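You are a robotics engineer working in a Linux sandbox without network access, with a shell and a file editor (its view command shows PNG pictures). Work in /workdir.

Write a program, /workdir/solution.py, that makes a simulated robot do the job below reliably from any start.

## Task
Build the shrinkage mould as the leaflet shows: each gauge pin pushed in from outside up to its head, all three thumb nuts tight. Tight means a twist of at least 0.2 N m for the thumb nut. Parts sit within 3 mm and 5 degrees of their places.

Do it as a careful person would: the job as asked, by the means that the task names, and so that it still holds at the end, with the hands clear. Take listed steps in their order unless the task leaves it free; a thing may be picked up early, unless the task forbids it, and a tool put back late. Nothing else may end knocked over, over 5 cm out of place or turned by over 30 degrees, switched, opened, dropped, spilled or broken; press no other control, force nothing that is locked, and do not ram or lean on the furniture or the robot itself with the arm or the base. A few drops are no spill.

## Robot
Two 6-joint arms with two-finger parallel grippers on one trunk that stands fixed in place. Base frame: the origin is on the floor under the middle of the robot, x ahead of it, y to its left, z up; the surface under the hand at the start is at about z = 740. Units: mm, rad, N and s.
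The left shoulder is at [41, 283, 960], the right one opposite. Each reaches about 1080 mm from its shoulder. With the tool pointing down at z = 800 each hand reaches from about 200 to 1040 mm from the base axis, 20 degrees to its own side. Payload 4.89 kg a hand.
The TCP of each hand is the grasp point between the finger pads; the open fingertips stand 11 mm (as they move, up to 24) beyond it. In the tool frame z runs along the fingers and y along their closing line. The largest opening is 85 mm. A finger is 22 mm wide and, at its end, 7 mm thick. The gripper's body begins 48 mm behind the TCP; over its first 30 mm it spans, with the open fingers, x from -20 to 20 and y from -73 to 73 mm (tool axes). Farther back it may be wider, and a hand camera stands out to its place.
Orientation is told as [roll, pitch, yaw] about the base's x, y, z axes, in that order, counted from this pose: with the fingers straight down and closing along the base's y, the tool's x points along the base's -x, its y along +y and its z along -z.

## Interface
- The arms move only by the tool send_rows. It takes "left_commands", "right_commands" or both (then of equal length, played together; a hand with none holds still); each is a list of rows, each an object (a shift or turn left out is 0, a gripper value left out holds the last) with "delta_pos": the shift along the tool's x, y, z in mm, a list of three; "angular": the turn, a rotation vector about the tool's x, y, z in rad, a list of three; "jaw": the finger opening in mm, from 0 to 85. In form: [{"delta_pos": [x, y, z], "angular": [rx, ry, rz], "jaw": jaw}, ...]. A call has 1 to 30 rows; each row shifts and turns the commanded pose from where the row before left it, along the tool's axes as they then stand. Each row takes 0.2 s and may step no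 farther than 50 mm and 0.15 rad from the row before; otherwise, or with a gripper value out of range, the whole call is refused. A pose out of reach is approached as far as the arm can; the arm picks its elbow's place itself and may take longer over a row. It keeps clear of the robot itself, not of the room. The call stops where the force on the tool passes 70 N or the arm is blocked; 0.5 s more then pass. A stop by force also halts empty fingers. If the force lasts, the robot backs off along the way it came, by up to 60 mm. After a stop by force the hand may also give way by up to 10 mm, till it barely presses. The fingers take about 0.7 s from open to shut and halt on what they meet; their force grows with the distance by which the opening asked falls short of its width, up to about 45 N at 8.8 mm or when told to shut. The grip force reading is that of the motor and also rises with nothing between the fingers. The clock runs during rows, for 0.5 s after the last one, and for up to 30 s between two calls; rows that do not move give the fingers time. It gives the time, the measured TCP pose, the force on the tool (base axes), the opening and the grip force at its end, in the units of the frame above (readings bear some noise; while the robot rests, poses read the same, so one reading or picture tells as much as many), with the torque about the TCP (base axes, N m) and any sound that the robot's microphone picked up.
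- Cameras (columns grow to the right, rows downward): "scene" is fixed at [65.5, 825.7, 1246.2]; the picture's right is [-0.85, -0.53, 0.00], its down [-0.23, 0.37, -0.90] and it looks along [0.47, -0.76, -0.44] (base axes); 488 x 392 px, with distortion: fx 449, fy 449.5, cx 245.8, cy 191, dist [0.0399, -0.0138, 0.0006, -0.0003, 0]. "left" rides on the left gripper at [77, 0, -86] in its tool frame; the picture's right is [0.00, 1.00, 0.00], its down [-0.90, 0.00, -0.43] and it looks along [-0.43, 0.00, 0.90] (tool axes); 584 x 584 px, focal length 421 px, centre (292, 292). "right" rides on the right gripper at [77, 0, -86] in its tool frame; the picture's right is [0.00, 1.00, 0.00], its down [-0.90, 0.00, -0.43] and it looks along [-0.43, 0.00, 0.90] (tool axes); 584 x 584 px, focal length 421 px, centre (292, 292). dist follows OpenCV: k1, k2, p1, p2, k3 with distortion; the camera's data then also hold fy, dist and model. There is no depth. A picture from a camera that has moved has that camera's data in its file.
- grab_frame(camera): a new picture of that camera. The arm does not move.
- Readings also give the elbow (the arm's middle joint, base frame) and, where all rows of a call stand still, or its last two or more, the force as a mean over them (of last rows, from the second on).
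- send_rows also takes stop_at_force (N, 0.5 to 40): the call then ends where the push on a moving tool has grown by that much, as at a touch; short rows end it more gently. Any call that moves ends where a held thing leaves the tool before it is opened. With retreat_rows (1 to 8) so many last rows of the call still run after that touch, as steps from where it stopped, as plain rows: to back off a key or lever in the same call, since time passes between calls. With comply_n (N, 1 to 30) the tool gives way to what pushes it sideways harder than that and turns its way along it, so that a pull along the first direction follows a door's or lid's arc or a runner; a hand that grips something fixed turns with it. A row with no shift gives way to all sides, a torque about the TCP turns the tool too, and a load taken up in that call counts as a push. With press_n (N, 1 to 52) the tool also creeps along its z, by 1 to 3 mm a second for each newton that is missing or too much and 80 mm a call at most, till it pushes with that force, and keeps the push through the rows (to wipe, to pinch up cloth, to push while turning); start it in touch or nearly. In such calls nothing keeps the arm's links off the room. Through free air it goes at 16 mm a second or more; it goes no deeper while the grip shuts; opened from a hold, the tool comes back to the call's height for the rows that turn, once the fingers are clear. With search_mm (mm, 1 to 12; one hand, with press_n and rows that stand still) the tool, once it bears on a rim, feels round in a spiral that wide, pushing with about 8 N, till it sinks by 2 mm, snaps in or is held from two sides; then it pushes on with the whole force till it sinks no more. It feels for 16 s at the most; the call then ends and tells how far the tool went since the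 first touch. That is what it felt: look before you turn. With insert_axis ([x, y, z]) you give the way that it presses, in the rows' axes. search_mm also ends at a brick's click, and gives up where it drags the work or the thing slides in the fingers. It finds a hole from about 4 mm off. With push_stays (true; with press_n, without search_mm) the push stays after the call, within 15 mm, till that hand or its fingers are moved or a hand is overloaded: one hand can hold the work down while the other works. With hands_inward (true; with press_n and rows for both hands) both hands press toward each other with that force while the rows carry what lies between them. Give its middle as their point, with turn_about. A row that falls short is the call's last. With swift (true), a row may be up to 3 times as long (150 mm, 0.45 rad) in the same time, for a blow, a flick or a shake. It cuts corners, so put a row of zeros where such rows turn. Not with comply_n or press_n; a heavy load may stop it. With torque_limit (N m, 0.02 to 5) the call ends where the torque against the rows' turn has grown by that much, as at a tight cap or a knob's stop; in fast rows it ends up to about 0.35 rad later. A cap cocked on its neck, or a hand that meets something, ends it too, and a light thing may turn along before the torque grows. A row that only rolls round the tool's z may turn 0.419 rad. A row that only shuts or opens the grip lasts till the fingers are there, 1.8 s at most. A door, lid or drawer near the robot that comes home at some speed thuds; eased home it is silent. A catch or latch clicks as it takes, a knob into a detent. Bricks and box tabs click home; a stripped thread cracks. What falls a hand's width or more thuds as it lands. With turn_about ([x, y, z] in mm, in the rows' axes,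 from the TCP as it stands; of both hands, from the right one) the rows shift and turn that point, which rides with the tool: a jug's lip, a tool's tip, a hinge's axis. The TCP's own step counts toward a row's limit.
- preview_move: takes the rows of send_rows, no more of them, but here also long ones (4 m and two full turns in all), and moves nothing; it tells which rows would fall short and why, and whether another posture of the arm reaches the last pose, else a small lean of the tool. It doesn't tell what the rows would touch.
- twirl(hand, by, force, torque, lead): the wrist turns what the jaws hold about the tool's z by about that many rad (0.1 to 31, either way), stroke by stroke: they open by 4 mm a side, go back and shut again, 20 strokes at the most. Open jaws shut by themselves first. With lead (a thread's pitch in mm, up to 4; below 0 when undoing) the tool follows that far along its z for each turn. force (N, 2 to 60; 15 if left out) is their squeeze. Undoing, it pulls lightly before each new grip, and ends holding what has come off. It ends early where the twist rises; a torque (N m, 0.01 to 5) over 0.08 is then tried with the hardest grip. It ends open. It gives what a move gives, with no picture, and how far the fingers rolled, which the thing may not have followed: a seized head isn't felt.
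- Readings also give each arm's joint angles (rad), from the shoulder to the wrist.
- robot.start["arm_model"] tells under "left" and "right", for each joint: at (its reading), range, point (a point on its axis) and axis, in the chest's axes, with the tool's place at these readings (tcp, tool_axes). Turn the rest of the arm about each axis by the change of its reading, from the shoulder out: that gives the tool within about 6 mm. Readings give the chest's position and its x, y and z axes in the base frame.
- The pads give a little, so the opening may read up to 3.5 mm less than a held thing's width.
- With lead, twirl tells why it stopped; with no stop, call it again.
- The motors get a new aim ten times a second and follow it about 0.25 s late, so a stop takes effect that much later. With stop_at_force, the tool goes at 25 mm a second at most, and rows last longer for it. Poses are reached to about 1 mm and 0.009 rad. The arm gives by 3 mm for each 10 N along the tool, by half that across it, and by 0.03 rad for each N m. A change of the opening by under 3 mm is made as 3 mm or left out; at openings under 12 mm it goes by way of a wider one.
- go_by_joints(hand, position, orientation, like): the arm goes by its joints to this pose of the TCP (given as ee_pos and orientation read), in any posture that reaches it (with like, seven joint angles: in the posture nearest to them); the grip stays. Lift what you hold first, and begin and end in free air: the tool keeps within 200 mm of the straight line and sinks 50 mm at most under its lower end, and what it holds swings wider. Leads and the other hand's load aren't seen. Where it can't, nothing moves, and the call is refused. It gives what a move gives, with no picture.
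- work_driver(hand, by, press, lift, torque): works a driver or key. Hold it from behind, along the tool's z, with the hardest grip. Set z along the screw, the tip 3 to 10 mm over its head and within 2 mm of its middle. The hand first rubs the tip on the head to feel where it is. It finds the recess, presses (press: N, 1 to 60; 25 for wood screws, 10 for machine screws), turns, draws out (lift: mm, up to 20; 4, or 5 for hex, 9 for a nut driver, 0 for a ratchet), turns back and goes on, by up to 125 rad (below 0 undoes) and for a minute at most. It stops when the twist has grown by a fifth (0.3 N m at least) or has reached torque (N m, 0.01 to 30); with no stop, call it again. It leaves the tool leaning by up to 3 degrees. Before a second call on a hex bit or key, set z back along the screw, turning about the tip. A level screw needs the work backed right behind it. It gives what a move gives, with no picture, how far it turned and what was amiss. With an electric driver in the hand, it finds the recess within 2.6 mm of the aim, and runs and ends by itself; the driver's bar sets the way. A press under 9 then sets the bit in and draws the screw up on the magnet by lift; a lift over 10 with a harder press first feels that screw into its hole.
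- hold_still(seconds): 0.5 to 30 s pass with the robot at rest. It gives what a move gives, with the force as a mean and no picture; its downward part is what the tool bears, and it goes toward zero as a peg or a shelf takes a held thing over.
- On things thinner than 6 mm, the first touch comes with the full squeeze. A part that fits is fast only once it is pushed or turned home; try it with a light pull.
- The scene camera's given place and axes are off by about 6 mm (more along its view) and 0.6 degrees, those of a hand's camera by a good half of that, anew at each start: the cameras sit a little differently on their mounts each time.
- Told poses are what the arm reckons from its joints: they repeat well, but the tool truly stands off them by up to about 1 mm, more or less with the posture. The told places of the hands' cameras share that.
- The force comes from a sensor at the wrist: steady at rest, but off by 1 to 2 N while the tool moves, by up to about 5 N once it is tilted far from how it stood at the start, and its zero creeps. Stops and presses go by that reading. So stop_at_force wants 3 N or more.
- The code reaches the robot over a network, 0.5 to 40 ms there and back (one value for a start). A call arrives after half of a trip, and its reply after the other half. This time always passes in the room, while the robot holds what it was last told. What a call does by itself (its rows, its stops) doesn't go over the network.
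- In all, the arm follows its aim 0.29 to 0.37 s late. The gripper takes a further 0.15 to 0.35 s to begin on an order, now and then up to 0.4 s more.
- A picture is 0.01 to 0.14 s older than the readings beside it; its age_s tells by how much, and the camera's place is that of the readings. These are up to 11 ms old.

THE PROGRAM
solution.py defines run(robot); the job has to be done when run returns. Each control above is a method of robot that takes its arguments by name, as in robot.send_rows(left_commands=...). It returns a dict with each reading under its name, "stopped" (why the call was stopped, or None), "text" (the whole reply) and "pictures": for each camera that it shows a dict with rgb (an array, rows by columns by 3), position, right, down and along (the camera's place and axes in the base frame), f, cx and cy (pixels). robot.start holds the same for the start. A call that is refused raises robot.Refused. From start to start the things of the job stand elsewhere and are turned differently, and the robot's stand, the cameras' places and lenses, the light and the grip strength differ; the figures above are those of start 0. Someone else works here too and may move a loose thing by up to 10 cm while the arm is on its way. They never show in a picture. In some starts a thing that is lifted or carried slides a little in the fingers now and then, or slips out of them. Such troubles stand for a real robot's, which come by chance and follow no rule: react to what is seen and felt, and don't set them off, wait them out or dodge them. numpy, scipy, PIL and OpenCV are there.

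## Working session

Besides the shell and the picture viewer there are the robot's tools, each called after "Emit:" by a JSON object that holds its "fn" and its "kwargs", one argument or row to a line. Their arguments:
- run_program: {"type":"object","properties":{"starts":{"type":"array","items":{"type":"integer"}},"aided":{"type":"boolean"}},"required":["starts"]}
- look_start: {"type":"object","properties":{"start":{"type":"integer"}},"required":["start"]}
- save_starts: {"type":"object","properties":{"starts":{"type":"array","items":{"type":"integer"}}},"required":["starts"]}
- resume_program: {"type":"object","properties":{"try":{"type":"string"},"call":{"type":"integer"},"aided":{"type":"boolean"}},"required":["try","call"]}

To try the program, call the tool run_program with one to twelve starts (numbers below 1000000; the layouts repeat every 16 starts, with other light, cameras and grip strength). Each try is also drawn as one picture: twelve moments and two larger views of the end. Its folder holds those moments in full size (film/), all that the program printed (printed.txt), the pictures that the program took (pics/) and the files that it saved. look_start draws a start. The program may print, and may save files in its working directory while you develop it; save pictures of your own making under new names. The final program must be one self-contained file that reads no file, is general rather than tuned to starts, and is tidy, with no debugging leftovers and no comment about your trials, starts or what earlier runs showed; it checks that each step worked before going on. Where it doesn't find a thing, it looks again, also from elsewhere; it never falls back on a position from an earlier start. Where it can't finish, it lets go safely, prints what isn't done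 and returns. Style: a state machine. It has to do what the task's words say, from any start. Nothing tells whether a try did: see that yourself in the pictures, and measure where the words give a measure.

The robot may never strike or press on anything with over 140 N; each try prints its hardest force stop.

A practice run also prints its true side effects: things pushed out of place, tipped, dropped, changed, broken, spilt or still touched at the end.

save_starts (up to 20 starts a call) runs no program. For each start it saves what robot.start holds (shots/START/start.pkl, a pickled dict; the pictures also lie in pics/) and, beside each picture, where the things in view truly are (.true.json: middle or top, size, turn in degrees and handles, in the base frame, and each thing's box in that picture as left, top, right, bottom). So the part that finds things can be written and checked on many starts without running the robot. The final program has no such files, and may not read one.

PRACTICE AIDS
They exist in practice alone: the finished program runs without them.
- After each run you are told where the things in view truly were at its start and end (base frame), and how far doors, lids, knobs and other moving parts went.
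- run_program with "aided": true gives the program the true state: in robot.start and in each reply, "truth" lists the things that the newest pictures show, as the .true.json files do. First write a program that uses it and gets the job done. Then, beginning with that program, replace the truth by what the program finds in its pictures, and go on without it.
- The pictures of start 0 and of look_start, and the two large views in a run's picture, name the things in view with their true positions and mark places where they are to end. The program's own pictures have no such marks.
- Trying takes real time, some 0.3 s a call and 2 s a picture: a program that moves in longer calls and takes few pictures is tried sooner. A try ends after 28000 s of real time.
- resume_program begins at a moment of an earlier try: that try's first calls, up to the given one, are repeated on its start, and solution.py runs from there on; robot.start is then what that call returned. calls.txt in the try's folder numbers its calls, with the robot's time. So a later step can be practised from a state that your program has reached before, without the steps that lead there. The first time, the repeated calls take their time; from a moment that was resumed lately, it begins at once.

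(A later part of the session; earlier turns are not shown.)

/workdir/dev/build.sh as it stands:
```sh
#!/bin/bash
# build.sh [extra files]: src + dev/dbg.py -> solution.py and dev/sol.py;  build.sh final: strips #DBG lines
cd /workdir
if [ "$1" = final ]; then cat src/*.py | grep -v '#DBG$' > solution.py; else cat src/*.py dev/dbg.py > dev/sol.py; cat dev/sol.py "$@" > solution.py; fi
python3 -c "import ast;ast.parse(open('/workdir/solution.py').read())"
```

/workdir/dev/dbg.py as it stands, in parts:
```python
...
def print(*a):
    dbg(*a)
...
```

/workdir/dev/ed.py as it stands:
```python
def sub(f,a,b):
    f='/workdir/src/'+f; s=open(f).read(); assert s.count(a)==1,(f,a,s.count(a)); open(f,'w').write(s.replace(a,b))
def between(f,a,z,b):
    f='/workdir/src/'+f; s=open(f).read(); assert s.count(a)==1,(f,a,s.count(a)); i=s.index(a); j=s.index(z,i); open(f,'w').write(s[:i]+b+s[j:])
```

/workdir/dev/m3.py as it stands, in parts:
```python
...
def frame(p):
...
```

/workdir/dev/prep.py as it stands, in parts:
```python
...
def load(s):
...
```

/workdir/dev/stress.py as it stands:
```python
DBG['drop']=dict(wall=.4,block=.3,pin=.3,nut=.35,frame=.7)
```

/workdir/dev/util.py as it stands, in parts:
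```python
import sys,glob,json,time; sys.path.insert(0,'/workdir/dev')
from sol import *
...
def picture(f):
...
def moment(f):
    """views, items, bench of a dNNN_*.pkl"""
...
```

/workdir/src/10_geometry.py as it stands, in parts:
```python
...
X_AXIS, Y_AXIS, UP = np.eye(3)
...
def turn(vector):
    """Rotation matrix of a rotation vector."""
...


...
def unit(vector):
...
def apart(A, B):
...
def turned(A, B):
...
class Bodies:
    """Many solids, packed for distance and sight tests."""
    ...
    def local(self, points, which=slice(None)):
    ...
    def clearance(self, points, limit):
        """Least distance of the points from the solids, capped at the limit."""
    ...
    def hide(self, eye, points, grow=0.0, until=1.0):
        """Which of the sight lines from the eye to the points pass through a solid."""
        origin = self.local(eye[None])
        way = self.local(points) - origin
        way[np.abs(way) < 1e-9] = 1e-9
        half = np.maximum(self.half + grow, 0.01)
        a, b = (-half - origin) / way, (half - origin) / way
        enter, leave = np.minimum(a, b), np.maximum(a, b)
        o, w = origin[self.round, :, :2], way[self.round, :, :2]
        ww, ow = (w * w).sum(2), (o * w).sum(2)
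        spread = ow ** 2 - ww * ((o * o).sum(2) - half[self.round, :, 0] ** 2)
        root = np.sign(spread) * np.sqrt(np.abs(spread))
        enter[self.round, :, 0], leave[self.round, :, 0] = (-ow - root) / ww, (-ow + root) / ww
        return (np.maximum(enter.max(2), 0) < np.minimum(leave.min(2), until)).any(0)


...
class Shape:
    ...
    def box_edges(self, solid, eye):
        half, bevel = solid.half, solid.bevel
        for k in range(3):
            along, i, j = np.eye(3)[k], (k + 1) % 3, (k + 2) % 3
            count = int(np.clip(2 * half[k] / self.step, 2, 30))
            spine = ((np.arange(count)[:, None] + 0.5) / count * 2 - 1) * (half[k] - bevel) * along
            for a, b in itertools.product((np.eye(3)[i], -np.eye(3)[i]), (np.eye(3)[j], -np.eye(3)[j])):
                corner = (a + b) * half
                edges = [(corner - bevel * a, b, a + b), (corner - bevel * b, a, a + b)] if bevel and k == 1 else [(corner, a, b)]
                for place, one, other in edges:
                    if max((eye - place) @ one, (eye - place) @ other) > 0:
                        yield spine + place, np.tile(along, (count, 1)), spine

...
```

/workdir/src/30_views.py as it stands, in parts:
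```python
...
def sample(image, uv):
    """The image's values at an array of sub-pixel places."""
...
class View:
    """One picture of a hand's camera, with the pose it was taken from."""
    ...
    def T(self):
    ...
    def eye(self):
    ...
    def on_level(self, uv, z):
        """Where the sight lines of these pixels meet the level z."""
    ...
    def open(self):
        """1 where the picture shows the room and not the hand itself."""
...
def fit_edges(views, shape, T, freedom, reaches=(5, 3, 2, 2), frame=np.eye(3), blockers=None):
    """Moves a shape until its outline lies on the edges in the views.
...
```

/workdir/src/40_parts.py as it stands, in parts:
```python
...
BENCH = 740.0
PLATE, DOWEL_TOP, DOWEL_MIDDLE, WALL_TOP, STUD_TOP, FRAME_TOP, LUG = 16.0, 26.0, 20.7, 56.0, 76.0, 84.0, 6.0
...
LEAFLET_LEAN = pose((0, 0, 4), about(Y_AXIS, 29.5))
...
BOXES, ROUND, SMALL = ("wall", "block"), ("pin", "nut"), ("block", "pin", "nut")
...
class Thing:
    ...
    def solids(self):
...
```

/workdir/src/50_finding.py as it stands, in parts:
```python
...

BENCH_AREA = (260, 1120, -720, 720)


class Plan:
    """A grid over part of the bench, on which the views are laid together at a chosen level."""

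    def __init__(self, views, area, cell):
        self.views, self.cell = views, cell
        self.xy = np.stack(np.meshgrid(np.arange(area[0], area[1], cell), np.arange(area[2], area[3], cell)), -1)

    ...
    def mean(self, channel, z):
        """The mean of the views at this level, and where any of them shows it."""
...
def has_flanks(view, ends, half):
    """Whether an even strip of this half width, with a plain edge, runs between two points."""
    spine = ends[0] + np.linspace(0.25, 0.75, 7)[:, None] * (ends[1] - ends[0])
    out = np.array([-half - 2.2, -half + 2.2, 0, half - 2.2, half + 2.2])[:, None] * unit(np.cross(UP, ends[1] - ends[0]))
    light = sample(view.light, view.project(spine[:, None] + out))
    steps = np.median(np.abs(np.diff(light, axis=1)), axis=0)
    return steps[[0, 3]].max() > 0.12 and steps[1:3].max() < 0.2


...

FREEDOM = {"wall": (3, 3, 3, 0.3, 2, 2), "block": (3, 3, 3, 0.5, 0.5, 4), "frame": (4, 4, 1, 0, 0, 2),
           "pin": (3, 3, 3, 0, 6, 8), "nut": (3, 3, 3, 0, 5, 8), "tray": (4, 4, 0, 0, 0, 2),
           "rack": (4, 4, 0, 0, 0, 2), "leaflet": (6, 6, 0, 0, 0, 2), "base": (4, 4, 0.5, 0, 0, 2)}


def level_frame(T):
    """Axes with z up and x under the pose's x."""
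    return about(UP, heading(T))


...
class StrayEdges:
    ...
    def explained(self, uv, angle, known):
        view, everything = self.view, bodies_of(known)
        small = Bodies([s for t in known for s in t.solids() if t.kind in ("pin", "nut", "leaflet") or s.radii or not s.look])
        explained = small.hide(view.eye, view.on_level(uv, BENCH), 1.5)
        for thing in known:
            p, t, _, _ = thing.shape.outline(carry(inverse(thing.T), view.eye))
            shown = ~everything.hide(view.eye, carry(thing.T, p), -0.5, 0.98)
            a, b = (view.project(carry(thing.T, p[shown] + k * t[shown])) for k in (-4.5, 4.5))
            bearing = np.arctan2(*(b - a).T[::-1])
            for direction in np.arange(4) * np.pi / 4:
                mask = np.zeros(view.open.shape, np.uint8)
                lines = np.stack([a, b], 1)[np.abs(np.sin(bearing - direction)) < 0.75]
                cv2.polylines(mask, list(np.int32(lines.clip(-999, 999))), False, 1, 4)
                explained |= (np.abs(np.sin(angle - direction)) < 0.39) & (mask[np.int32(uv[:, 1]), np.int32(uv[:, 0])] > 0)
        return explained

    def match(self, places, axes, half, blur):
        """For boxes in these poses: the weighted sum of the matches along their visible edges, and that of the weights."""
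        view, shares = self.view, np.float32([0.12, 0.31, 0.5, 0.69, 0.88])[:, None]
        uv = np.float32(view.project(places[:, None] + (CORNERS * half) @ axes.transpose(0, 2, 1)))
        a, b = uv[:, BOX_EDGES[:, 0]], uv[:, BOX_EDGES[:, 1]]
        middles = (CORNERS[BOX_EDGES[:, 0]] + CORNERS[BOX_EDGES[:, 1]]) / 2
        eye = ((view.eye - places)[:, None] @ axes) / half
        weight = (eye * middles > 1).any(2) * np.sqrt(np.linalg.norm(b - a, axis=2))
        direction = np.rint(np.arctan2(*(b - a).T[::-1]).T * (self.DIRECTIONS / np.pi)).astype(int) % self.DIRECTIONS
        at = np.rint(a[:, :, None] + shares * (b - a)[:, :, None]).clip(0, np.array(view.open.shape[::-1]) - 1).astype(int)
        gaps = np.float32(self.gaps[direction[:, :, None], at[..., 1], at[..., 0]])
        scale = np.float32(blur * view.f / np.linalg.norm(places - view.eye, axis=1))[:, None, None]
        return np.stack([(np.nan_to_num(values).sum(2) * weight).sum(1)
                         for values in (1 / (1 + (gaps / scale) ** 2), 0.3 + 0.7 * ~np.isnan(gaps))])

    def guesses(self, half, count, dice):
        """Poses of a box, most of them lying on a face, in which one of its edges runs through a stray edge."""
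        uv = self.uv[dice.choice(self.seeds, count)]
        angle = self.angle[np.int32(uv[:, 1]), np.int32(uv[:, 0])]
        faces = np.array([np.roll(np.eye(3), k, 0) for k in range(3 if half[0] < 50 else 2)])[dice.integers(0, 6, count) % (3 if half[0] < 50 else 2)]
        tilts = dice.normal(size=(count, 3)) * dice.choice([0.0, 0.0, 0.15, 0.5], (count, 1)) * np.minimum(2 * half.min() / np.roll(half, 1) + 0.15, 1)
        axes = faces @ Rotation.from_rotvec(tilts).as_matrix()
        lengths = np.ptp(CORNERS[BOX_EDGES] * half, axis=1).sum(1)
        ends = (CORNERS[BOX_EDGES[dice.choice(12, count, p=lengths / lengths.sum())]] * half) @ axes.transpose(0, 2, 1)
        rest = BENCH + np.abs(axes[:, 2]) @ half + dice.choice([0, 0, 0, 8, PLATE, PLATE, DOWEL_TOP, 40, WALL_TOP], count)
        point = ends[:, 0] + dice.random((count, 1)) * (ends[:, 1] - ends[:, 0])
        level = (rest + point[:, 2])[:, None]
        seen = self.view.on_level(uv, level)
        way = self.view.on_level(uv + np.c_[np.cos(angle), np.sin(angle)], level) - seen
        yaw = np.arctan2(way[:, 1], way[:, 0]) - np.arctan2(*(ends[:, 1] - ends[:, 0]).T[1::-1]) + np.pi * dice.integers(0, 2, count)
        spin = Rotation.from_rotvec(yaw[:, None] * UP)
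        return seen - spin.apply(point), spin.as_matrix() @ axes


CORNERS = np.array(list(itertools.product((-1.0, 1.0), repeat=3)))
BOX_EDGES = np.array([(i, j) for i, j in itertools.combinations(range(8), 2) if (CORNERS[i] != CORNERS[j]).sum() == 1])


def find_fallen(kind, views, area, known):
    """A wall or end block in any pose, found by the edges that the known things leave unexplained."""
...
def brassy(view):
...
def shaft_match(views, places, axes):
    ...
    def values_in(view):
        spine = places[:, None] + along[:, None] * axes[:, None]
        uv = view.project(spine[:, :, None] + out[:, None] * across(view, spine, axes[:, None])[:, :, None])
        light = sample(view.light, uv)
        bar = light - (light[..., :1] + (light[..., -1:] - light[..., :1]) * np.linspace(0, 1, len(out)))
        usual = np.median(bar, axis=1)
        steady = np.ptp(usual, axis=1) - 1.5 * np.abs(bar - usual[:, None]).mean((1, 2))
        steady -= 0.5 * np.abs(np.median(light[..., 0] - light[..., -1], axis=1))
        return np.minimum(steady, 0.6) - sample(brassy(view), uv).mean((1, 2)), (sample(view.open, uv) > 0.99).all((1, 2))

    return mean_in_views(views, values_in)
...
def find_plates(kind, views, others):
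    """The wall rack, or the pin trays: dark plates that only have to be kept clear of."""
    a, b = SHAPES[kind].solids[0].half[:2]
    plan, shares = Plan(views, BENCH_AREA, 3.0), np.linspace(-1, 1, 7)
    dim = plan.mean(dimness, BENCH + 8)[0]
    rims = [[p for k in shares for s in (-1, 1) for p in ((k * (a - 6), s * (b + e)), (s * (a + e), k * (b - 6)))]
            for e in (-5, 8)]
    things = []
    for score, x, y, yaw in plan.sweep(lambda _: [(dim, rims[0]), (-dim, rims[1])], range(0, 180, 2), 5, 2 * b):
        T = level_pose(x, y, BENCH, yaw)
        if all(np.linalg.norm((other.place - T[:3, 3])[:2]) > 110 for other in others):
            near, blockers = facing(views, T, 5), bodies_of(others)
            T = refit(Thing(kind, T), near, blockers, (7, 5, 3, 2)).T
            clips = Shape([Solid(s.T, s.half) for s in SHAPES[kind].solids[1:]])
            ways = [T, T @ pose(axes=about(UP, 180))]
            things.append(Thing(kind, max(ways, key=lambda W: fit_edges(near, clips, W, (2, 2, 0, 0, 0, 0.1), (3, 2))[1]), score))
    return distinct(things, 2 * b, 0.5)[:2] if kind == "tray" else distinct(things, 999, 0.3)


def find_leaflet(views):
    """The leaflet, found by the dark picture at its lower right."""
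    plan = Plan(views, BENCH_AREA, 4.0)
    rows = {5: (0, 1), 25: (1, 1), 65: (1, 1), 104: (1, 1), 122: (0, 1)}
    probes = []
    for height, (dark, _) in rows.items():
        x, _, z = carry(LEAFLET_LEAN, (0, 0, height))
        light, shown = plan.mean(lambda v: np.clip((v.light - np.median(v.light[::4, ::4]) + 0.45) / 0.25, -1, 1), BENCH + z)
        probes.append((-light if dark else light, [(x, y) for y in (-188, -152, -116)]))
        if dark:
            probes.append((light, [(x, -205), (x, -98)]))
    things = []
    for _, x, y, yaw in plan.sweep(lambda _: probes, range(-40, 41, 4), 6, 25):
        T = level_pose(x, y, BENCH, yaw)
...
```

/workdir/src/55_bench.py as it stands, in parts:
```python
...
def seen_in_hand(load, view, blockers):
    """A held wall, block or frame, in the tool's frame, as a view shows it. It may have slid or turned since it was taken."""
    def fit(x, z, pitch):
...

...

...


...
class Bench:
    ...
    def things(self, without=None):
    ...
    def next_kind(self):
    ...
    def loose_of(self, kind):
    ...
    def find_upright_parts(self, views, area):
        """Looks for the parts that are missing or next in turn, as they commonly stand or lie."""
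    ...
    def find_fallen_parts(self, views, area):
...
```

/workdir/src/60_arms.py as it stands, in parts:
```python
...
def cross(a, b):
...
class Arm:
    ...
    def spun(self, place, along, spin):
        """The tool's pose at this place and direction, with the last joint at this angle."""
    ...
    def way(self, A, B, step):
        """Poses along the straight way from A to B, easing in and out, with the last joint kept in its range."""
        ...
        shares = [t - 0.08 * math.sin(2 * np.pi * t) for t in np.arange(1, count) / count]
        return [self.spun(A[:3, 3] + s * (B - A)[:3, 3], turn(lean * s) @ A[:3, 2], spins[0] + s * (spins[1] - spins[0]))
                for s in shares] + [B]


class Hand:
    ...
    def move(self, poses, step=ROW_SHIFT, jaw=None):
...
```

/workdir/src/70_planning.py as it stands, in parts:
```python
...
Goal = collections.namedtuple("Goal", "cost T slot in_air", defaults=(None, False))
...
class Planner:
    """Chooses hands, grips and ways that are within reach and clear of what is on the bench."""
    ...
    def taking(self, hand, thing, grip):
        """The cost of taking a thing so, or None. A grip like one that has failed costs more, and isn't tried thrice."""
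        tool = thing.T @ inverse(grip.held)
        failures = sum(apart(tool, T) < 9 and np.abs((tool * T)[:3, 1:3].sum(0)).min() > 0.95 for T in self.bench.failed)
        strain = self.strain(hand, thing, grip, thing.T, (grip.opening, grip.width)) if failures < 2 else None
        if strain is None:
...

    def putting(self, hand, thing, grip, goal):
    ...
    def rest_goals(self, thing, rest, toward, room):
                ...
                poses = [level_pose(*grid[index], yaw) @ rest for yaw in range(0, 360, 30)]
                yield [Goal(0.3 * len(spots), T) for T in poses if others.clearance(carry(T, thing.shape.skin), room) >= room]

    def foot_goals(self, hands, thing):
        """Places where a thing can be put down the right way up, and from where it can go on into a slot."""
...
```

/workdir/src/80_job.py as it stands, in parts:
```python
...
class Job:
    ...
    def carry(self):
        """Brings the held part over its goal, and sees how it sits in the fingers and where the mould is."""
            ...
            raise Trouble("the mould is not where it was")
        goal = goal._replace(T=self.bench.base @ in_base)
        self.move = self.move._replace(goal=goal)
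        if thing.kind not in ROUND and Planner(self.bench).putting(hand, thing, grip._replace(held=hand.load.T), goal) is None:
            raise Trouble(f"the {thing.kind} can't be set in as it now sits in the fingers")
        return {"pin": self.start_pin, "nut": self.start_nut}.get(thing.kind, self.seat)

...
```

```bash
cd /workdir; cat > /tmp/e.py <<'E'
import sys; sys.path.insert(0,'/workdir/dev')
from ed import *
sub('10_geometry.py','''                edges = [(corner - bevel * a, b, a + b), (corner - bevel * b, a, a + b)] if bevel and k == 1 else [(corner, a, b)]
                for place, one, other in edges:
''','''                bevelled = [(corner - bevel * a, b, a + b), (corner - bevel * b, a, a + b)]
                for place, one, other in bevelled if bevel and k == 1 else [(corner, a, b)]:
''')
F='50_finding.py'
sub(F,'''    out = np.array([-half - 2.2, -half + 2.2, 0, half - 2.2, half + 2.2])[:, None] * unit(np.cross(UP, ends[1] - ends[0]))
''','''    out = np.outer([-half - 2.2, -half + 2.2, 0, half - 2.2, half + 2.2], unit(np.cross(UP, ends[1] - ends[0])))
''')
sub(F,'''        small = Bodies([s for t in known for s in t.solids() if t.kind in ("pin", "nut", "leaflet") or s.radii or not s.look])
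        explained = small.hide(view.eye, view.on_level(uv, BENCH), 1.5)
''','''        patterned = [s for thing in known for s in thing.solids() if thing.kind == "leaflet" or s.radii or not s.look]
        explained = Bodies(patterned).hide(view.eye, view.on_level(uv, BENCH), 1.5)
        columns, rows = np.int32(uv).T
''')
sub(F,'(mask[np.int32(uv[:, 1]), np.int32(uv[:, 0])] > 0)','(mask[rows, columns] > 0)')
sub(F,'"""For boxes in these poses: the weighted sum of the matches along their visible edges, and that of the weights."""','"""For boxes in these poses: the weighted sum of the matches along their edges, and the sum of the weights."""')
sub(F,'''        at = np.rint(a[:, :, None] + shares * (b - a)[:, :, None]).clip(0, np.array(view.open.shape[::-1]) - 1).astype(int)
''','''        last_pixel = np.array(view.open.shape[::-1]) - 1
        at = np.rint(a[:, :, None] + shares * (b - a)[:, :, None]).clip(0, last_pixel).astype(int)
''')
between(F,'        faces = np.array([np.roll(np.eye(3), k, 0)','        axes = faces @','''        faces = np.array([np.roll(np.eye(3), k, 0) for k in range(3 if half[0] < 50 else 2)])
        faces = faces[dice.integers(0, len(faces), count)]
        tilts = dice.normal(size=(count, 3)) * dice.choice([0.0, 0.0, 0.15, 0.5], (count, 1))
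        tilts *= np.minimum(2 * half.min() / np.roll(half, 1) + 0.15, 1)
''')
sub(F,'''        rest = BENCH + np.abs(axes[:, 2]) @ half + dice.choice([0, 0, 0, 8, PLATE, PLATE, DOWEL_TOP, 40, WALL_TOP], count)
''','''        ground = BENCH + dice.choice([0, 0, 0, 8, PLATE, PLATE, DOWEL_TOP, 40, WALL_TOP], count)
''')
sub(F,'level = (rest + point[:, 2])[:, None]','level = (ground + np.abs(axes[:, 2]) @ half + point[:, 2])[:, None]')
sub(F,'''        yaw = np.arctan2(way[:, 1], way[:, 0]) - np.arctan2(*(ends[:, 1] - ends[:, 0]).T[1::-1]) + np.pi * dice.integers(0, 2, count)
        spin = Rotation.from_rotvec(yaw[:, None] * UP)
''','''        yaw = np.arctan2(way[:, 1], way[:, 0]) - np.arctan2(*(ends[:, 1] - ends[:, 0]).T[1::-1])
        spin = Rotation.from_rotvec(np.outer(yaw + np.pi * dice.integers(0, 2, count), UP))
''')
sub(F,'''        return np.minimum(steady, 0.6) - sample(brassy(view), uv).mean((1, 2)), (sample(view.open, uv) > 0.99).all((1, 2))
''','''        plain = np.minimum(steady, 0.6) - sample(brassy(view), uv).mean((1, 2))
        return plain, (sample(view.open, uv) > 0.99).all((1, 2))
''')
sub(F,'''            things.append(Thing(kind, max(ways, key=lambda W: fit_edges(near, clips, W, (2, 2, 0, 0, 0, 0.1), (3, 2))[1]), score))
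''','''            T = max(ways, key=lambda way: fit_edges(near, clips, way, (2, 2, 0, 0, 0, 0.1), (3, 2))[1])
            things.append(Thing(kind, T, score))
''')
between(F,'    plan = Plan(views, BENCH_AREA, 4.0)\n    rows =','        probes.append((-light if dark','''    def paleness(view):
        return np.clip((view.light - np.median(view.light[::4, ::4]) + 0.45) / 0.25, -1, 1)

    plan, probes = Plan(views, BENCH_AREA, 4.0), []
    for height, dark in {5: False, 25: True, 65: True, 104: True, 122: False}.items():
        x, _, z = carry(LEAFLET_LEAN, (0, 0, height))
        light = plan.mean(paleness, BENCH + z)[0]
''')
sub(F,'''

CORNERS = np.array(list(itertools.product((-1.0, 1.0), repeat=3)))
BOX_EDGES = np.array([(i, j) for i, j in itertools.combinations(range(8), 2) if (CORNERS[i] != CORNERS[j]).sum() == 1])
''','')
between(F,'\n\nFREEDOM = {','\n\ndef level_frame','')
sub(F,'''BENCH_AREA = (260, 1120, -720, 720)
''','''BENCH_AREA = (260, 1120, -720, 720)
CORNERS = np.array(list(itertools.product((-1.0, 1.0), repeat=3)))
BOX_EDGES = np.array([(i, j) for i, j in itertools.combinations(range(8), 2) if (CORNERS[i] != CORNERS[j]).sum() == 1])

# How far a fit may be expected to shift (mm) and turn (degrees) each kind of thing.
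FREEDOM = {"wall": (3, 3, 3, 0.3, 2, 2), "block": (3, 3, 3, 0.5, 0.5, 4), "frame": (4, 4, 1, 0, 0, 2),
           "pin": (3, 3, 3, 0, 6, 8), "nut": (3, 3, 3, 0, 5, 8), "tray": (4, 4, 0, 0, 0, 2),
           "rack": (4, 4, 0, 0, 0, 2), "leaflet": (6, 6, 0, 0, 0, 2)}
''')
sub('55_bench.py','"""A held wall, block or frame, in the tool\'s frame, as a view shows it. It may have slid or turned since it was taken."""','"""A held wall, block or frame as a view shows it, told in the tool\'s frame. It may have slid or turned."""')
sub('60_arms.py','''        return [self.spun(A[:3, 3] + s * (B - A)[:3, 3], turn(lean * s) @ A[:3, 2], spins[0] + s * (spins[1] - spins[0]))
''','''        return [self.spun(A[:3, 3] + s * (B - A)[:3, 3], turn(lean * s) @ A[:3, 2], np.interp(s, (0, 1), spins))
''')
F='70_planning.py'
sub(F,'''"""The cost of taking a thing so, or None. A grip like one that has failed costs more, and isn't tried thrice."""''','''"""The cost of taking a thing so, or None. A grip that has failed costs more, and isn't tried thrice."""''')
sub(F,'''        failures = sum(apart(tool, T) < 9 and np.abs((tool * T)[:3, 1:3].sum(0)).min() > 0.95 for T in self.bench.failed)
''','''        failures = sum(np.abs((tool * T)[:3, 1:3].sum(0)).min() > 0.95 for T in self.bench.failed if apart(tool, T) < 9)
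''')
sub(F,'''                yield [Goal(0.3 * len(spots), T) for T in poses if others.clearance(carry(T, thing.shape.skin), room) >= room]
''','''                yield [Goal(0.3 * len(spots), T) for T in poses
                       if others.clearance(carry(T, thing.shape.skin), room) >= room]
''')
sub('80_job.py','''        goal = goal._replace(T=self.bench.base @ in_base)
        self.move = self.move._replace(goal=goal)
        if thing.kind not in ROUND and Planner(self.bench).putting(hand, thing, grip._replace(held=hand.load.T), goal) is None:
''','''        goal, grip = goal._replace(T=self.bench.base @ in_base), grip._replace(held=hand.load.T)
        self.move = self.move._replace(goal=goal)
        if thing.kind not in ROUND and Planner(self.bench).putting(hand, thing, grip, goal) is None:
''')
E
python3 /tmp/e.py; for f in src/*.py; do grep -v '#DBG$' $f | awk -v f=${f:4:2} 'length>120{print f": "$0}'; done; grep -n 'refit(Thing("base\|FREEDOM\[' src/*.py | cut -c1-100; dev/build.sh; cat > /tmp/chk.py <<'E'
import sys; sys.path.insert(0,'/workdir/dev')
from util import *
from builtins import print
import resource
for f,k in (('runs/014_start50/%s'%n,'block') for n in ['x']): pass
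done=0
for f in sorted(glob.glob('runs/014_start5[02]/d*_search.pkl'))[:6]:
    views,items,b=moment(f); k=b.next_kind()
    if k in BOXES:
        before=[t.place.round() for t in b.loose_of(k)]; c=np.mean([v.on_level(v.centre-(0,55),BENCH) for v in views],0)
        t=min(b.loose_of(k),key=lambda t:np.linalg.norm(t.place-c)); b.loose.remove(t)
        print(f,k,t.place,t.T[2,:3],[(x.place,round(x.score,2)) for x in find_fallen(k,views,(c[:2,None]+(-210,210)).ravel(),b.things())])
print(resource.getrusage(0).ru_maxrss/1e3)
E
python3 /tmp/chk.py | grep -v "fallen?"
```

```text
src/50_finding.py:230:    freedom = (3, 3, 3, 4, 4, 4) if tumbled else FREEDOM[thing.kind]
runs/014_start50/d005_search.pkl wall [ 551.17 -155.74  770.13] [-0.15  0.99 -0.07] [(array([ 551.14, -155.73,  770.14]), 0.79), (array([ 559.42, -171.83,  767.45]), 0.61), (array([ 569.78, -191.96,  764.05]), 0.54)]
runs/014_start50/d012_search.pkl wall [ 634.49 -340.19  764.77] [ 0.  1. -0.] [(array([ 634.47, -340.17,  764.89]), 0.76)]
runs/014_start50/d022_search.pkl block [ 387.17 -170.84  765.99] [-0.27  0.15  0.95] [(array([ 387.18, -170.86,  766.06]), 0.84)]
runs/014_start50/d024_search.pkl block [ 547.07 -231.08  754.42] [-0.14  0.98  0.17] [(array([ 547.06, -231.05,  754.33]), 0.7)]
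runs/014_start50/d043_search.pkl block [ 711.13 -119.58  759.5 ] [ 1. -0.  0.] [(array([ 711.12, -119.57,  758.98]), 0.88)]
517.396
```

```bash
cd /workdir; cat > /tmp/e.py <<'E'
import sys; sys.path.insert(0,'/workdir/dev')
from ed import *
sub('10_geometry.py','''        origin = self.local(eye[None])
''','''        if len(points) > 2000:
            return np.concatenate([self.hide(eye, part, grow, until) for part in np.array_split(points, 4)])
        origin = self.local(eye[None])
''')
E
cat > /tmp/mem.py <<'E'
import sys; sys.path.insert(0,'/workdir/dev')
from util import *
from builtins import print
import resource
rss=lambda:resource.getrusage(0).ru_maxrss//1000
vs,items,b=moment('runs/014_start48/d038_search.pkl'); print('start',rss())
fs=sorted(glob.glob('runs/014_start48/pics/*.png'))[-17:]
views=[View(picture(f),vs[0].camera,85) for f in fs if 'scene' not in f]
t=time.process_time(); b.find_upright_parts(views,BENCH_AREA); print('upright',rss(),time.process_time()-t)
b.find_fallen_parts(views,BENCH_AREA); print('fallen',rss(),time.process_time()-t)
E
python3 /tmp/mem.py | grep -v "fallen?\|found"; python3 /tmp/e.py; dev/build.sh; python3 /tmp/mem.py | grep -v "fallen?\|found"
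```

```text
start 102
upright 304 4.915288584
fallen 596 26.693736557
start 102
upright 304 5.469364513
fallen 490 22.585764722
```

```bash
cd /workdir; dev/build.sh dev/stress.py
```

```text
(no output)
```

Emit:
{"fn": "run_program", "kwargs": {
  "starts": [60,61,62,63,64,65,66,67]
}}

```text
start 60: the program ran to its end; ended at 2361 s after 1061 calls; force stops 0; side effects: none; picture: runs/015_start60/film.png
truly, at the start (base frame, mm): mould base middle [725.0, -50.0, 778.0], turned -90.0 degrees; mould wall middle [683.0, -461.0, 745.0], turned -89.0 degrees; mould wall middle [721.0, -195.0, 760.0], turned -178.0 degrees; mould wall middle [938.0, -334.0, 760.0], turned 85.0 degrees; mould wall middle [862.0, -340.0, 768.0], turned -90.0 degrees; end block middle [549.0, -31.0, 760.0], turned -101.0 degrees; gauge pin middle [761.0, 470.0, 748.0], turned 82.0 degrees; end block middle [626.0, -565.0, 760.0], turned 101.0 degrees; gauge pin middle [743.0, 374.0, 748.0], turned -102.0 degrees; end block middle [842.0, -493.0, 760.0], turned 44.0 degrees; gauge pin middle [533.0, 127.0, 756.0], turned 81.0 degrees; end block middle [631.0, -391.0, 760.0], turned -68.0 degrees; gauge pin middle [562.0, -150.0, 748.0], turned -92.0 degrees; end block middle [548.0, -577.0, 760.0], turned -70.0 degrees; gauge pin middle [613.0, -330.0, 748.0], turned 115.0 degrees; end block middle [551.0, -527.0, 760.0], turned -128.0 degrees
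truly, at the end (base frame, mm): mould base middle [725.0, -50.0, 778.0], turned -90.0 degrees; mould wall middle [800.0, -51.0, 776.0], turned -90.0 degrees; mould wall middle [650.0, -50.0, 776.0], turned 90.0 degrees; mould wall middle [700.0, -50.0, 776.0], turned 90.0 degrees; mould wall middle [750.0, -50.0, 776.0], turned 90.0 degrees; end block middle [675.0, 38.0, 776.0], turned -90.0 degrees; gauge pin middle [775.0, 40.0, 776.0], turned 90.0 degrees; end block middle [726.0, -139.0, 776.0], turned 90.0 degrees; gauge pin middle [725.0, 40.0, 776.0], turned 90.0 degrees; end block middle [775.0, -139.0, 776.0], turned 90.0 degrees; gauge pin middle [675.0, 40.0, 776.0], turned 90.0 degrees; end block middle [675.0, -139.0, 776.0], turned -90.0 degrees; gauge pin middle [676.0, -141.0, 776.0], turned -90.0 degrees; end block middle [775.0, 38.0, 776.0], turned -90.0 degrees; gauge pin middle [775.0, -141.0, 776.0], turned -89.0 degrees; end block middle [725.0, 38.0, 776.0], turned -90.0 degrees
carry: the wall slipped out of the fingers
carry: the wall slipped out of the fingers
carry: the block slipped out of the fingers
carry: the pin slipped out of the fingers
carry: the pin slipped out of the fingers
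carry: the pin slipped out of the fingers
carry: the pin has slid in the fingers
pick: the fingers did not shut on the pin
carry: the frame slipped out of the fingers
carry: the frame slipped out of the fingers
carry: the nut slipped out of the fingers
carry: the nut slipped out of the fingers
The mould is built.

start 61: the program ran to its end; ended at 2130 s after 974 calls; force stops 0; side effects: none; picture: runs/015_start61/film.png
truly, at the start (base frame, mm): mould base middle [675.0, -100.0, 778.0], turned -90.0 degrees; mould wall middle [674.0, -390.0, 768.0], turned -90.0 degrees; mould wall middle [903.0, -420.0, 760.0], turned -60.0 degrees; mould wall middle [766.0, -390.0, 768.0], turned -90.0 degrees; mould wall middle [812.0, -390.0, 768.0], turned -90.0 degrees; end block middle [757.0, -248.0, 760.0], turned -73.0 degrees; gauge pin middle [592.0, 49.0, 748.0], turned -8.0 degrees; end block middle [547.0, -527.0, 760.0], turned -55.0 degrees; gauge pin middle [629.0, 408.0, 748.0], turned 18.0 degrees; end block middle [723.0, -525.0, 760.0], turned -99.0 degrees; gauge pin middle [521.0, 40.0, 748.0], turned 177.0 degrees; end block middle [612.0, -460.0, 760.0], turned -64.0 degrees; gauge pin middle [471.0, -183.0, 748.0], turned -54.0 degrees; end block middle [599.0, -594.0, 760.0], turned -42.0 degrees; gauge pin middle [546.0, -364.0, 756.0], turned -116.0 degrees; end block middle [741.0, -588.0, 760.0], turned -61.0 degrees
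truly, at the end (base frame, mm): mould base middle [675.0, -100.0, 778.0], turned -90.0 degrees; mould wall middle [650.0, -100.0, 776.0], turned 90.0 degrees; mould wall middle [750.0, -100.0, 776.0], turned 90.0 degrees; mould wall middle [600.0, -100.0, 776.0], turned 90.0 degrees; mould wall middle [700.0, -100.0, 776.0], turned 90.0 degrees; end block middle [725.0, -189.0, 776.0], turned -90.0 degrees; gauge pin middle [675.0, -10.0, 776.0], turned 90.0 degrees; end block middle [675.0, -189.0, 776.0], turned -90.0 degrees; gauge pin middle [725.0, -10.0, 776.0], turned 90.0 degrees; end block middle [675.0, -11.0, 776.0], turned -90.0 degrees; gauge pin middle [625.0, -10.0, 776.0], turned 90.0 degrees; end block middle [625.0, -189.0, 776.0], turned -90.0 degrees; gauge pin middle [625.0, -191.0, 776.0], turned -90.0 degrees; end block middle [625.0, -11.0, 776.0], turned -90.0 degrees; gauge pin middle [675.0, -191.0, 776.0], turned -90.0 degrees; end block middle [725.0, -12.0, 776.0], turned -90.0 degrees
carry: the wall slipped out of the fingers
carry: the block slipped out of the fingers
carry: the block slipped out of the fingers
pick: the fingers did not shut on the pin
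carry: the pin slipped out of the fingers
carry: the pin slipped out of the fingers
carry: the frame slipped out of the fingers
carry: the frame slipped out of the fingers
carry: the nut slipped out of the fingers
carry: the nut slipped out of the fingers
The mould is built.

start 62: the program ran to its end; ended at 2709 s after 1229 calls; force stops 0; side effects: none; picture: runs/015_start62/film.png
truly, at the start (base frame, mm): mould base middle [790.0, 113.0, 778.0], turned 94.0 degrees; mould wall middle [722.0, -229.0, 768.0], turned -94.0 degrees; mould wall middle [768.0, -232.0, 768.0], turned -94.0 degrees; mould wall middle [813.0, -235.0, 768.0], turned -94.0 degrees; mould wall middle [852.0, -358.0, 767.0], turned 87.0 degrees; end block middle [647.0, -333.0, 760.0], turned 155.0 degrees; gauge pin middle [526.0, 389.0, 748.0], turned 89.0 degrees; end block middle [656.0, -63.0, 760.0], turned -42.0 degrees; gauge pin middle [588.0, 450.0, 756.0], turned 41.0 degrees; end block middle [1008.0, -181.0, 760.0], turned 131.0 degrees; gauge pin middle [524.0, 455.0, 750.0], turned 17.0 degrees; end block middle [661.0, -446.0, 760.0], turned -87.0 degrees; gauge pin middle [598.0, 9.0, 748.0], turned -83.0 degrees; end block middle [629.0, -244.0, 760.0], turned -9.0 degrees; gauge pin middle [644.0, -398.0, 748.0], turned -161.0 degrees; end block middle [788.0, -380.0, 760.0], turned -45.0 degrees
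truly, at the end (base frame, mm): mould base middle [790.0, 113.0, 778.0], turned 94.0 degrees; mould wall middle [815.0, 114.0, 776.0], turned 94.0 degrees; mould wall middle [765.0, 111.0, 776.0], turned -86.0 degrees; mould wall middle [715.0, 107.0, 776.0], turned -86.0 degrees; mould wall middle [864.0, 117.0, 776.0], turned 94.0 degrees; end block middle [796.0, 24.0, 776.0], turned 94.0 degrees; gauge pin middle [784.0, 203.0, 776.0], turned 93.0 degrees; end block middle [746.0, 21.0, 776.0], turned -86.0 degrees; gauge pin middle [734.0, 199.0, 776.0], turned 94.0 degrees; end block middle [784.0, 201.0, 776.0], turned 94.0 degrees; gauge pin middle [558.0, 68.0, 764.0], turned -1.0 degrees; end block middle [734.0, 198.0, 776.0], turned -86.0 degrees; end block middle [845.0, 27.0, 776.0], turned -86.0 degrees; gauge pin middle [746.0, 19.0, 776.0], turned -86.0 degrees; filling frame middle [755.0, 349.0, 754.0], turned -90.0 degrees; thumb nut middle [673.0, 529.0, 753.0], turned 68.0 degrees
carry: the wall slipped out of the fingers
carry: the wall slipped out of the fingers
carry: the wall slipped out of the fingers
pick: the right hand has no clear way
pick: the right hand has no clear way
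pick: the right hand has no clear way
pick: the right hand has no clear way
pick: the right hand has no clear way
pick: the right hand has no clear way
pick: the right hand has no clear way
pick: the right hand has no clear way
carry: the block slipped out of the fingers
carry: the block slipped out of the fingers
carry: the block slipped out of the fingers
carry: the pin has slid in the fingers
carry: the pin slipped out of the fingers
carry: the pin slipped out of the fingers
pick: the fingers did not shut on the pin
carry: the pin has slid in the fingers
carry: the pin slipped out of the fingers
choose: no pin can be taken
pick: the pin is not between the fingers as it should be
pick: the pin is not between the fingers as it should be
choose: no pin can be taken
choose: no pin can be taken
inspect: the pin is not where it was
inspect: the pin is not where it was
inspect: the pin is not where it was
inspect: the pin is not where it was
inspect: the pin is not where it was
carry: the pin slipped out of the fingers
Not done: 1 x pin, 1 x frame, 3 x nut

start 63: the program ran to its end; ended at 1680 s after 893 calls; force stops 0; side effects: pm pin is still touched; picture: runs/015_start63/film.png
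truly, at the start (base frame, mm): mould base middle [643.0, -51.0, 778.0], turned -90.0 degrees; mould wall middle [567.0, -335.0, 760.0], turned -95.0 degrees; mould wall middle [657.0, -388.0, 768.0], turned -95.0 degrees; mould wall middle [737.0, -330.0, 768.0], turned -94.0 degrees; mould wall middle [767.0, -302.0, 768.0], turned -94.0 degrees; end block middle [807.0, -147.0, 760.0], turned 81.0 degrees; gauge pin middle [644.0, 435.0, 748.0], turned -93.0 degrees; end block middle [457.0, -31.0, 760.0], turned 137.0 degrees; gauge pin middle [510.0, 215.0, 748.0], turned 101.0 degrees; end block middle [579.0, -204.0, 760.0], turned -94.0 degrees; gauge pin middle [436.0, 174.0, 750.0], turned -172.0 degrees; end block middle [835.0, -365.0, 760.0], turned -1.0 degrees; gauge pin middle [449.0, -217.0, 748.0], turned -120.0 degrees; end block middle [537.0, -564.0, 760.0], turned -119.0 degrees; gauge pin middle [756.0, -500.0, 748.0], turned 67.0 degrees; end block middle [473.0, -578.0, 760.0], turned -43.0 degrees
truly, at the end (base frame, mm): mould base middle [643.0, -51.0, 778.0], turned -90.0 degrees; mould wall middle [568.0, -52.0, 776.0], turned 90.0 degrees; mould wall middle [618.0, -52.0, 776.0], turned 90.0 degrees; mould wall middle [718.0, -51.0, 776.0], turned -90.0 degrees; mould wall middle [668.0, -51.0, 776.0], turned 90.0 degrees; end block middle [693.0, -140.0, 776.0], turned 90.0 degrees; gauge pin middle [643.0, 39.0, 776.0], turned 90.0 degrees; end block middle [593.0, 37.0, 776.0], turned 90.0 degrees; gauge pin middle [593.0, 39.0, 776.0], turned 89.0 degrees; end block middle [593.0, -140.0, 776.0], turned -90.0 degrees; gauge pin middle [122.0, -16.0, 148.0], turned -24.0 degrees; end block middle [643.0, -140.0, 776.0],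 turned -90.0 degrees; end block middle [642.0, 37.0, 776.0], turned -90.0 degrees; end block middle [692.0, 38.0, 776.0], turned -90.0 degrees; filling frame middle [676.0, 208.0, 754.0], turned 99.0 degrees; thumb nut middle [557.0, 370.0, 753.0], turned -3.0 degrees
carry: the wall slipped out of the fingers
carry: the wall slipped out of the fingers
carry: the pin slipped out of the fingers
carry: the pin slipped out of the fingers
choose: no pin can be taken
choose: no pin can be taken
choose: no pin can be taken
choose: no pin can be taken
choose: no pin can be taken
inspect: the pin is not where it was
Not done: 1 x pin, 1 x frame, 3 x nut

start 64: the program ran to its end; ended at 2377 s after 1038 calls; force stops 0; side effects: none; picture: runs/015_start64/film.png
truly, at the start (base frame, mm): mould base middle [507.0, -3.0, 778.0], turned -172.0 degrees; mould wall middle [576.0, -309.0, 768.0], turned -94.0 degrees; mould wall middle [847.0, -343.0, 760.0], turned -29.0 degrees; mould wall middle [660.0, -308.0, 768.0], turned -88.0 degrees; mould wall middle [698.0, -301.0, 768.0], turned -94.0 degrees; end block middle [482.0, -211.0, 760.0], turned 148.0 degrees; gauge pin middle [805.0, 371.0, 748.0], turned -152.0 degrees; end block middle [688.0, 69.0, 760.0], turned -166.0 degrees; gauge pin middle [539.0, 380.0, 748.0], turned -115.0 degrees; end block middle [388.0, -506.0, 760.0], turned -177.0 degrees; gauge pin middle [504.0, 472.0, 748.0], turned 7.0 degrees; end block middle [569.0, -443.0, 760.0], turned 10.0 degrees; gauge pin middle [366.0, -195.0, 748.0], turned 69.0 degrees; end block middle [651.0, -486.0, 760.0], turned 72.0 degrees; gauge pin middle [444.0, -416.0, 761.0], turned 0.0 degrees; end block middle [465.0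, -459.0, 760.0], turned 112.0 degrees
truly, at the end (base frame, mm): mould base middle [507.0, -3.0, 778.0], turned -172.0 degrees; mould wall middle [504.0, 22.0, 776.0], turned -172.0 degrees; mould wall middle [518.0, -77.0, 776.0], turned 8.0 degrees; mould wall middle [511.0, -27.0, 776.0], turned -172.0 degrees; mould wall middle [496.0, 71.0, 776.0], turned -172.0 degrees; end block middle [427.0, -65.0, 776.0], turned -172.0 degrees; gauge pin middle [596.0, 10.0, 776.0], turned 9.0 degrees; end block middle [587.0, 59.0, 776.0], turned 8.0 degrees; gauge pin middle [411.0, 33.0, 776.0], turned -171.0 degrees; end block middle [412.0, 34.0, 776.0], turned 8.0 degrees; gauge pin middle [589.0, 59.0, 776.0], turned 9.0 degrees; end block middle [602.0, -39.0, 776.0], turned -172.0 degrees; gauge pin middle [425.0, -65.0, 776.0], turned -172.0 degrees; end block middle [595.0, 10.0, 776.0], turned 8.0 degrees; gauge pin middle [418.0, -15.0, 776.0], turned -172.0 degrees; end block middle [419.0, -15.0, 776.0], turned 8.0 degrees
carry: the wall slipped out of the fingers
carry: the wall slipped out of the fingers
carry: the block slipped out of the fingers
carry: the block slipped out of the fingers
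carry: the block slipped out of the fingers
pick: the fingers met something on their way to the pin
carry: the pin slipped out of the fingers
carry: the pin slipped out of the fingers
carry: the frame slipped out of the fingers
carry: the frame slipped out of the fingers
carry: the nut slipped out of the fingers
pick: the nut slipped out of the fingers
The mould is built.

start 65: the program ran to its end; ended at 2696 s after 1149 calls; force stops 0; side effects: none; picture: runs/015_start65/film.png
truly, at the start (base frame, mm): mould base middle [745.0, -34.0, 778.0], turned 92.0 degrees; mould wall middle [674.0, -290.0, 768.0], turned -90.0 degrees; mould wall middle [720.0, -290.0, 768.0], turned -90.0 degrees; mould wall middle [766.0, -290.0, 768.0], turned -90.0 degrees; mould wall middle [812.0, -290.0, 768.0], turned -90.0 degrees; end block middle [869.0, -286.0, 760.0], turned 26.0 degrees; gauge pin middle [591.0, 436.0, 748.0], turned -22.0 degrees; end block middle [571.0, 34.0, 760.0], turned 132.0 degrees; gauge pin middle [461.0, 243.0, 748.0], turned -99.0 degrees; end block middle [564.0, -546.0, 760.0], turned -95.0 degrees; gauge pin middle [519.0, 143.0, 748.0], turned 134.0 degrees; end block middle [604.0, -317.0, 760.0], turned 29.0 degrees; gauge pin middle [603.0, -398.0, 748.0], turned -157.0 degrees; end block middle [713.0, -482.0, 760.0], turned -105.0 degrees; gauge pin middle [533.0, -82.0, 748.0], turned 68.0 degrees; end block middle [696.0, -434.0, 760.0], turned 96.0 degrees
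truly, at the end (base frame, mm): mould base middle [745.0, -34.0, 778.0], turned 92.0 degrees; mould wall middle [721.0, -35.0, 776.0], turned -88.0 degrees; mould wall middle [671.0, -37.0, 776.0], turned -88.0 degrees; mould wall middle [770.0, -33.0, 776.0], turned -88.0 degrees; mould wall middle [821.0, -31.0, 776.0], turned -88.0 degrees; end block middle [798.0, -120.0, 776.0], turned -88.0 degrees; gauge pin middle [792.0, 58.0, 776.0], turned 92.0 degrees; end block middle [792.0, 57.0, 776.0], turned -88.0 degrees; gauge pin middle [799.0, -122.0, 776.0], turned -88.0 degrees; end block middle [692.0, 53.0, 776.0], turned -88.0 degrees; gauge pin middle [742.0, 56.0, 776.0], turned 92.0 degrees; end block middle [742.0, 55.0, 776.0], turned 92.0 degrees; gauge pin middle [749.0, -124.0, 776.0], turned -87.0 degrees; end block middle [749.0, -122.0, 776.0], turned -88.0 degrees; gauge pin middle [692.0, 55.0, 776.0], turned 92.0 degrees; end block middle [698.0, -124.0, 776.0], turned 92.0 degrees
carry: the wall slipped out of the fingers
carry: the wall slipped out of the fingers
carry: the wall slipped out of the fingers
carry: the block slipped out of the fingers
carry: the block slipped out of the fingers
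pick: the fingers did not shut on the pin
carry: the frame slipped out of the fingers
carry: the frame slipped out of the fingers
carry: the nut slipped out of the fingers
carry: the nut slipped out of the fingers
carry: the nut has slid in the fingers
carry: the nut has slid in the fingers
carry: the nut has slid in the fingers
tighten: the nut does not get tight
The mould is built.

start 66: the program ran to its end; ended at 2387 s after 1082 calls; force stops 0; side effects: none; picture: runs/015_start66/film.png
truly, at the start (base frame, mm): mould base middle [525.0, -50.0, 778.0], turned -90.0 degrees; mould wall middle [519.0, -342.0, 768.0], turned -92.0 degrees; mould wall middle [597.0, -293.0, 768.0], turned -77.0 degrees; mould wall middle [720.0, -80.0, 760.0], turned -85.0 degrees; mould wall middle [657.0, -348.0, 768.0], turned -92.0 degrees; end block middle [727.0, -255.0, 760.0], turned -37.0 degrees; gauge pin middle [345.0, -14.0, 748.0], turned -111.0 degrees; end block middle [347.0, -102.0, 760.0], turned -146.0 degrees; gauge pin middle [332.0, 220.0, 756.0], turned 1.0 degrees; end block middle [727.0, -382.0, 760.0], turned -177.0 degrees; gauge pin middle [450.0, 316.0, 748.0], turned -91.0 degrees; end block middle [433.0, -496.0, 760.0], turned 8.0 degrees; gauge pin middle [409.0, -570.0, 748.0], turned 22.0 degrees; end block middle [647.0, -543.0, 760.0], turned -125.0 degrees; gauge pin middle [460.0, -231.0, 748.0], turned 103.0 degrees; end block middle [576.0, -540.0, 760.0], turned -82.0 degrees
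truly, at the end (base frame, mm): mould base middle [525.0, -50.0, 778.0], turned -90.0 degrees; mould wall middle [500.0, -50.0, 776.0], turned 90.0 degrees; mould wall middle [450.0, -50.0, 776.0], turned 90.0 degrees; mould wall middle [600.0, -50.0, 776.0], turned 90.0 degrees; mould wall middle [550.0, -50.0, 776.0], turned 90.0 degrees; gauge pin middle [475.0, 40.0, 776.0], turned 91.0 degrees; end block middle [475.0, -139.0, 776.0], turned 90.0 degrees; gauge pin middle [574.0, 40.0, 776.0], turned 90.0 degrees; gauge pin middle [524.0, 40.0, 776.0], turned 90.0 degrees; end block middle [475.0, 39.0, 776.0], turned 90.0 degrees; end block middle [525.0, 39.0, 776.0], turned -90.0 degrees; end block middle [574.0, 38.0, 776.0], turned -90.0 degrees; filling frame middle [524.0, -50.0, 810.0], turned -90.0 degrees; thumb nut middle [635.0, -50.0, 820.0], turned 104.0 degrees; thumb nut middle [415.0, -110.0, 820.0], turned 169.0 degrees; thumb nut middle [415.0, 10.0, 820.0], turned -107.0 degrees
carry: the wall slipped out of the fingers
carry: the wall slipped out of the fingers
carry: the block slipped out of the fingers
carry: the block slipped out of the fingers
carry: the block slipped out of the fingers
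carry: the pin slipped out of the fingers
carry: the pin slipped out of the fingers
carry: the pin slipped out of the fingers
carry: the frame slipped out of the fingers
carry: the frame slipped out of the fingers
carry: the frame slipped out of the fingers
carry: the nut slipped out of the fingers
carry: the nut slipped out of the fingers
The mould is built.

start 67: the program ran to its end; ended at 2446 s after 1093 calls; force stops 0; side effects: none; picture: runs/015_start67/film.png
truly, at the start (base frame, mm): mould base middle [649.0, 111.0, 778.0], turned 93.0 degrees; mould wall middle [573.0, -178.0, 768.0], turned -90.0 degrees; mould wall middle [619.0, -178.0, 768.0], turned -90.0 degrees; mould wall middle [665.0, -178.0, 768.0], turned -90.0 degrees; mould wall middle [711.0, -178.0, 768.0], turned -90.0 degrees; end block middle [437.0, 167.0, 760.0], turned -39.0 degrees; gauge pin middle [393.0, 365.0, 756.0], turned -79.0 degrees; end block middle [668.0, -347.0, 760.0], turned -52.0 degrees; gauge pin middle [565.0, 609.0, 748.0], turned -52.0 degrees; end block middle [774.0, -133.0, 760.0], turned -7.0 degrees; gauge pin middle [473.0, 503.0, 748.0], turned -90.0 degrees; end block middle [361.0, -249.0, 760.0], turned 5.0 degrees; gauge pin middle [610.0, -365.0, 748.0], turned 60.0 degrees; end block middle [461.0, 101.0, 760.0], turned 157.0 degrees; gauge pin middle [545.0, -428.0, 748.0], turned -79.0 degrees; end block middle [497.0, -307.0, 760.0], turned 61.0 degrees
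truly, at the end (base frame, mm): mould base middle [648.0, 111.0, 778.0], turned 93.0 degrees; mould wall middle [574.0, 107.0, 776.0], turned -87.0 degrees; mould wall middle [624.0, 110.0, 776.0], turned -87.0 degrees; mould wall middle [674.0, 113.0, 776.0], turned -87.0 degrees; mould wall middle [724.0, 115.0, 776.0], turned -86.0 degrees; end block middle [644.0, 200.0, 776.0], turned -87.0 degrees; gauge pin middle [644.0, 202.0, 776.0], turned 93.0 degrees; end block middle [693.0, 203.0, 776.0], turned -87.0 degrees; gauge pin middle [593.0, 199.0, 776.0], turned 94.0 degrees; end block middle [704.0, 26.0, 776.0], turned -87.0 degrees; gauge pin middle [693.0, 205.0, 776.0], turned 93.0 degrees; end block middle [654.0, 23.0, 776.0], turned 93.0 degrees; gauge pin middle [654.0, 22.0, 776.0], turned -87.0 degrees; end block middle [594.0, 197.0, 776.0], turned 93.0 degrees; gauge pin middle [704.0, 24.0, 776.0], turned -87.0 degrees; end block middle [604.0, 20.0, 776.0], turned 93.0 degrees
carry: the wall slipped out of the fingers
seat: the right hand was stopped: the arm fell short
recover: the right hand was stopped: the arm fell short
carry: the wall slipped out of the fingers
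carry: the block slipped out of the fingers
carry: the block slipped out of the fingers
carry: the pin slipped out of the fingers
carry: the pin slipped out of the fingers
carry: the frame slipped out of the fingers
carry: the frame slipped out of the fingers
carry: the nut slipped out of the fingers
carry: the nut slipped out of the fingers
The mould is built.
```

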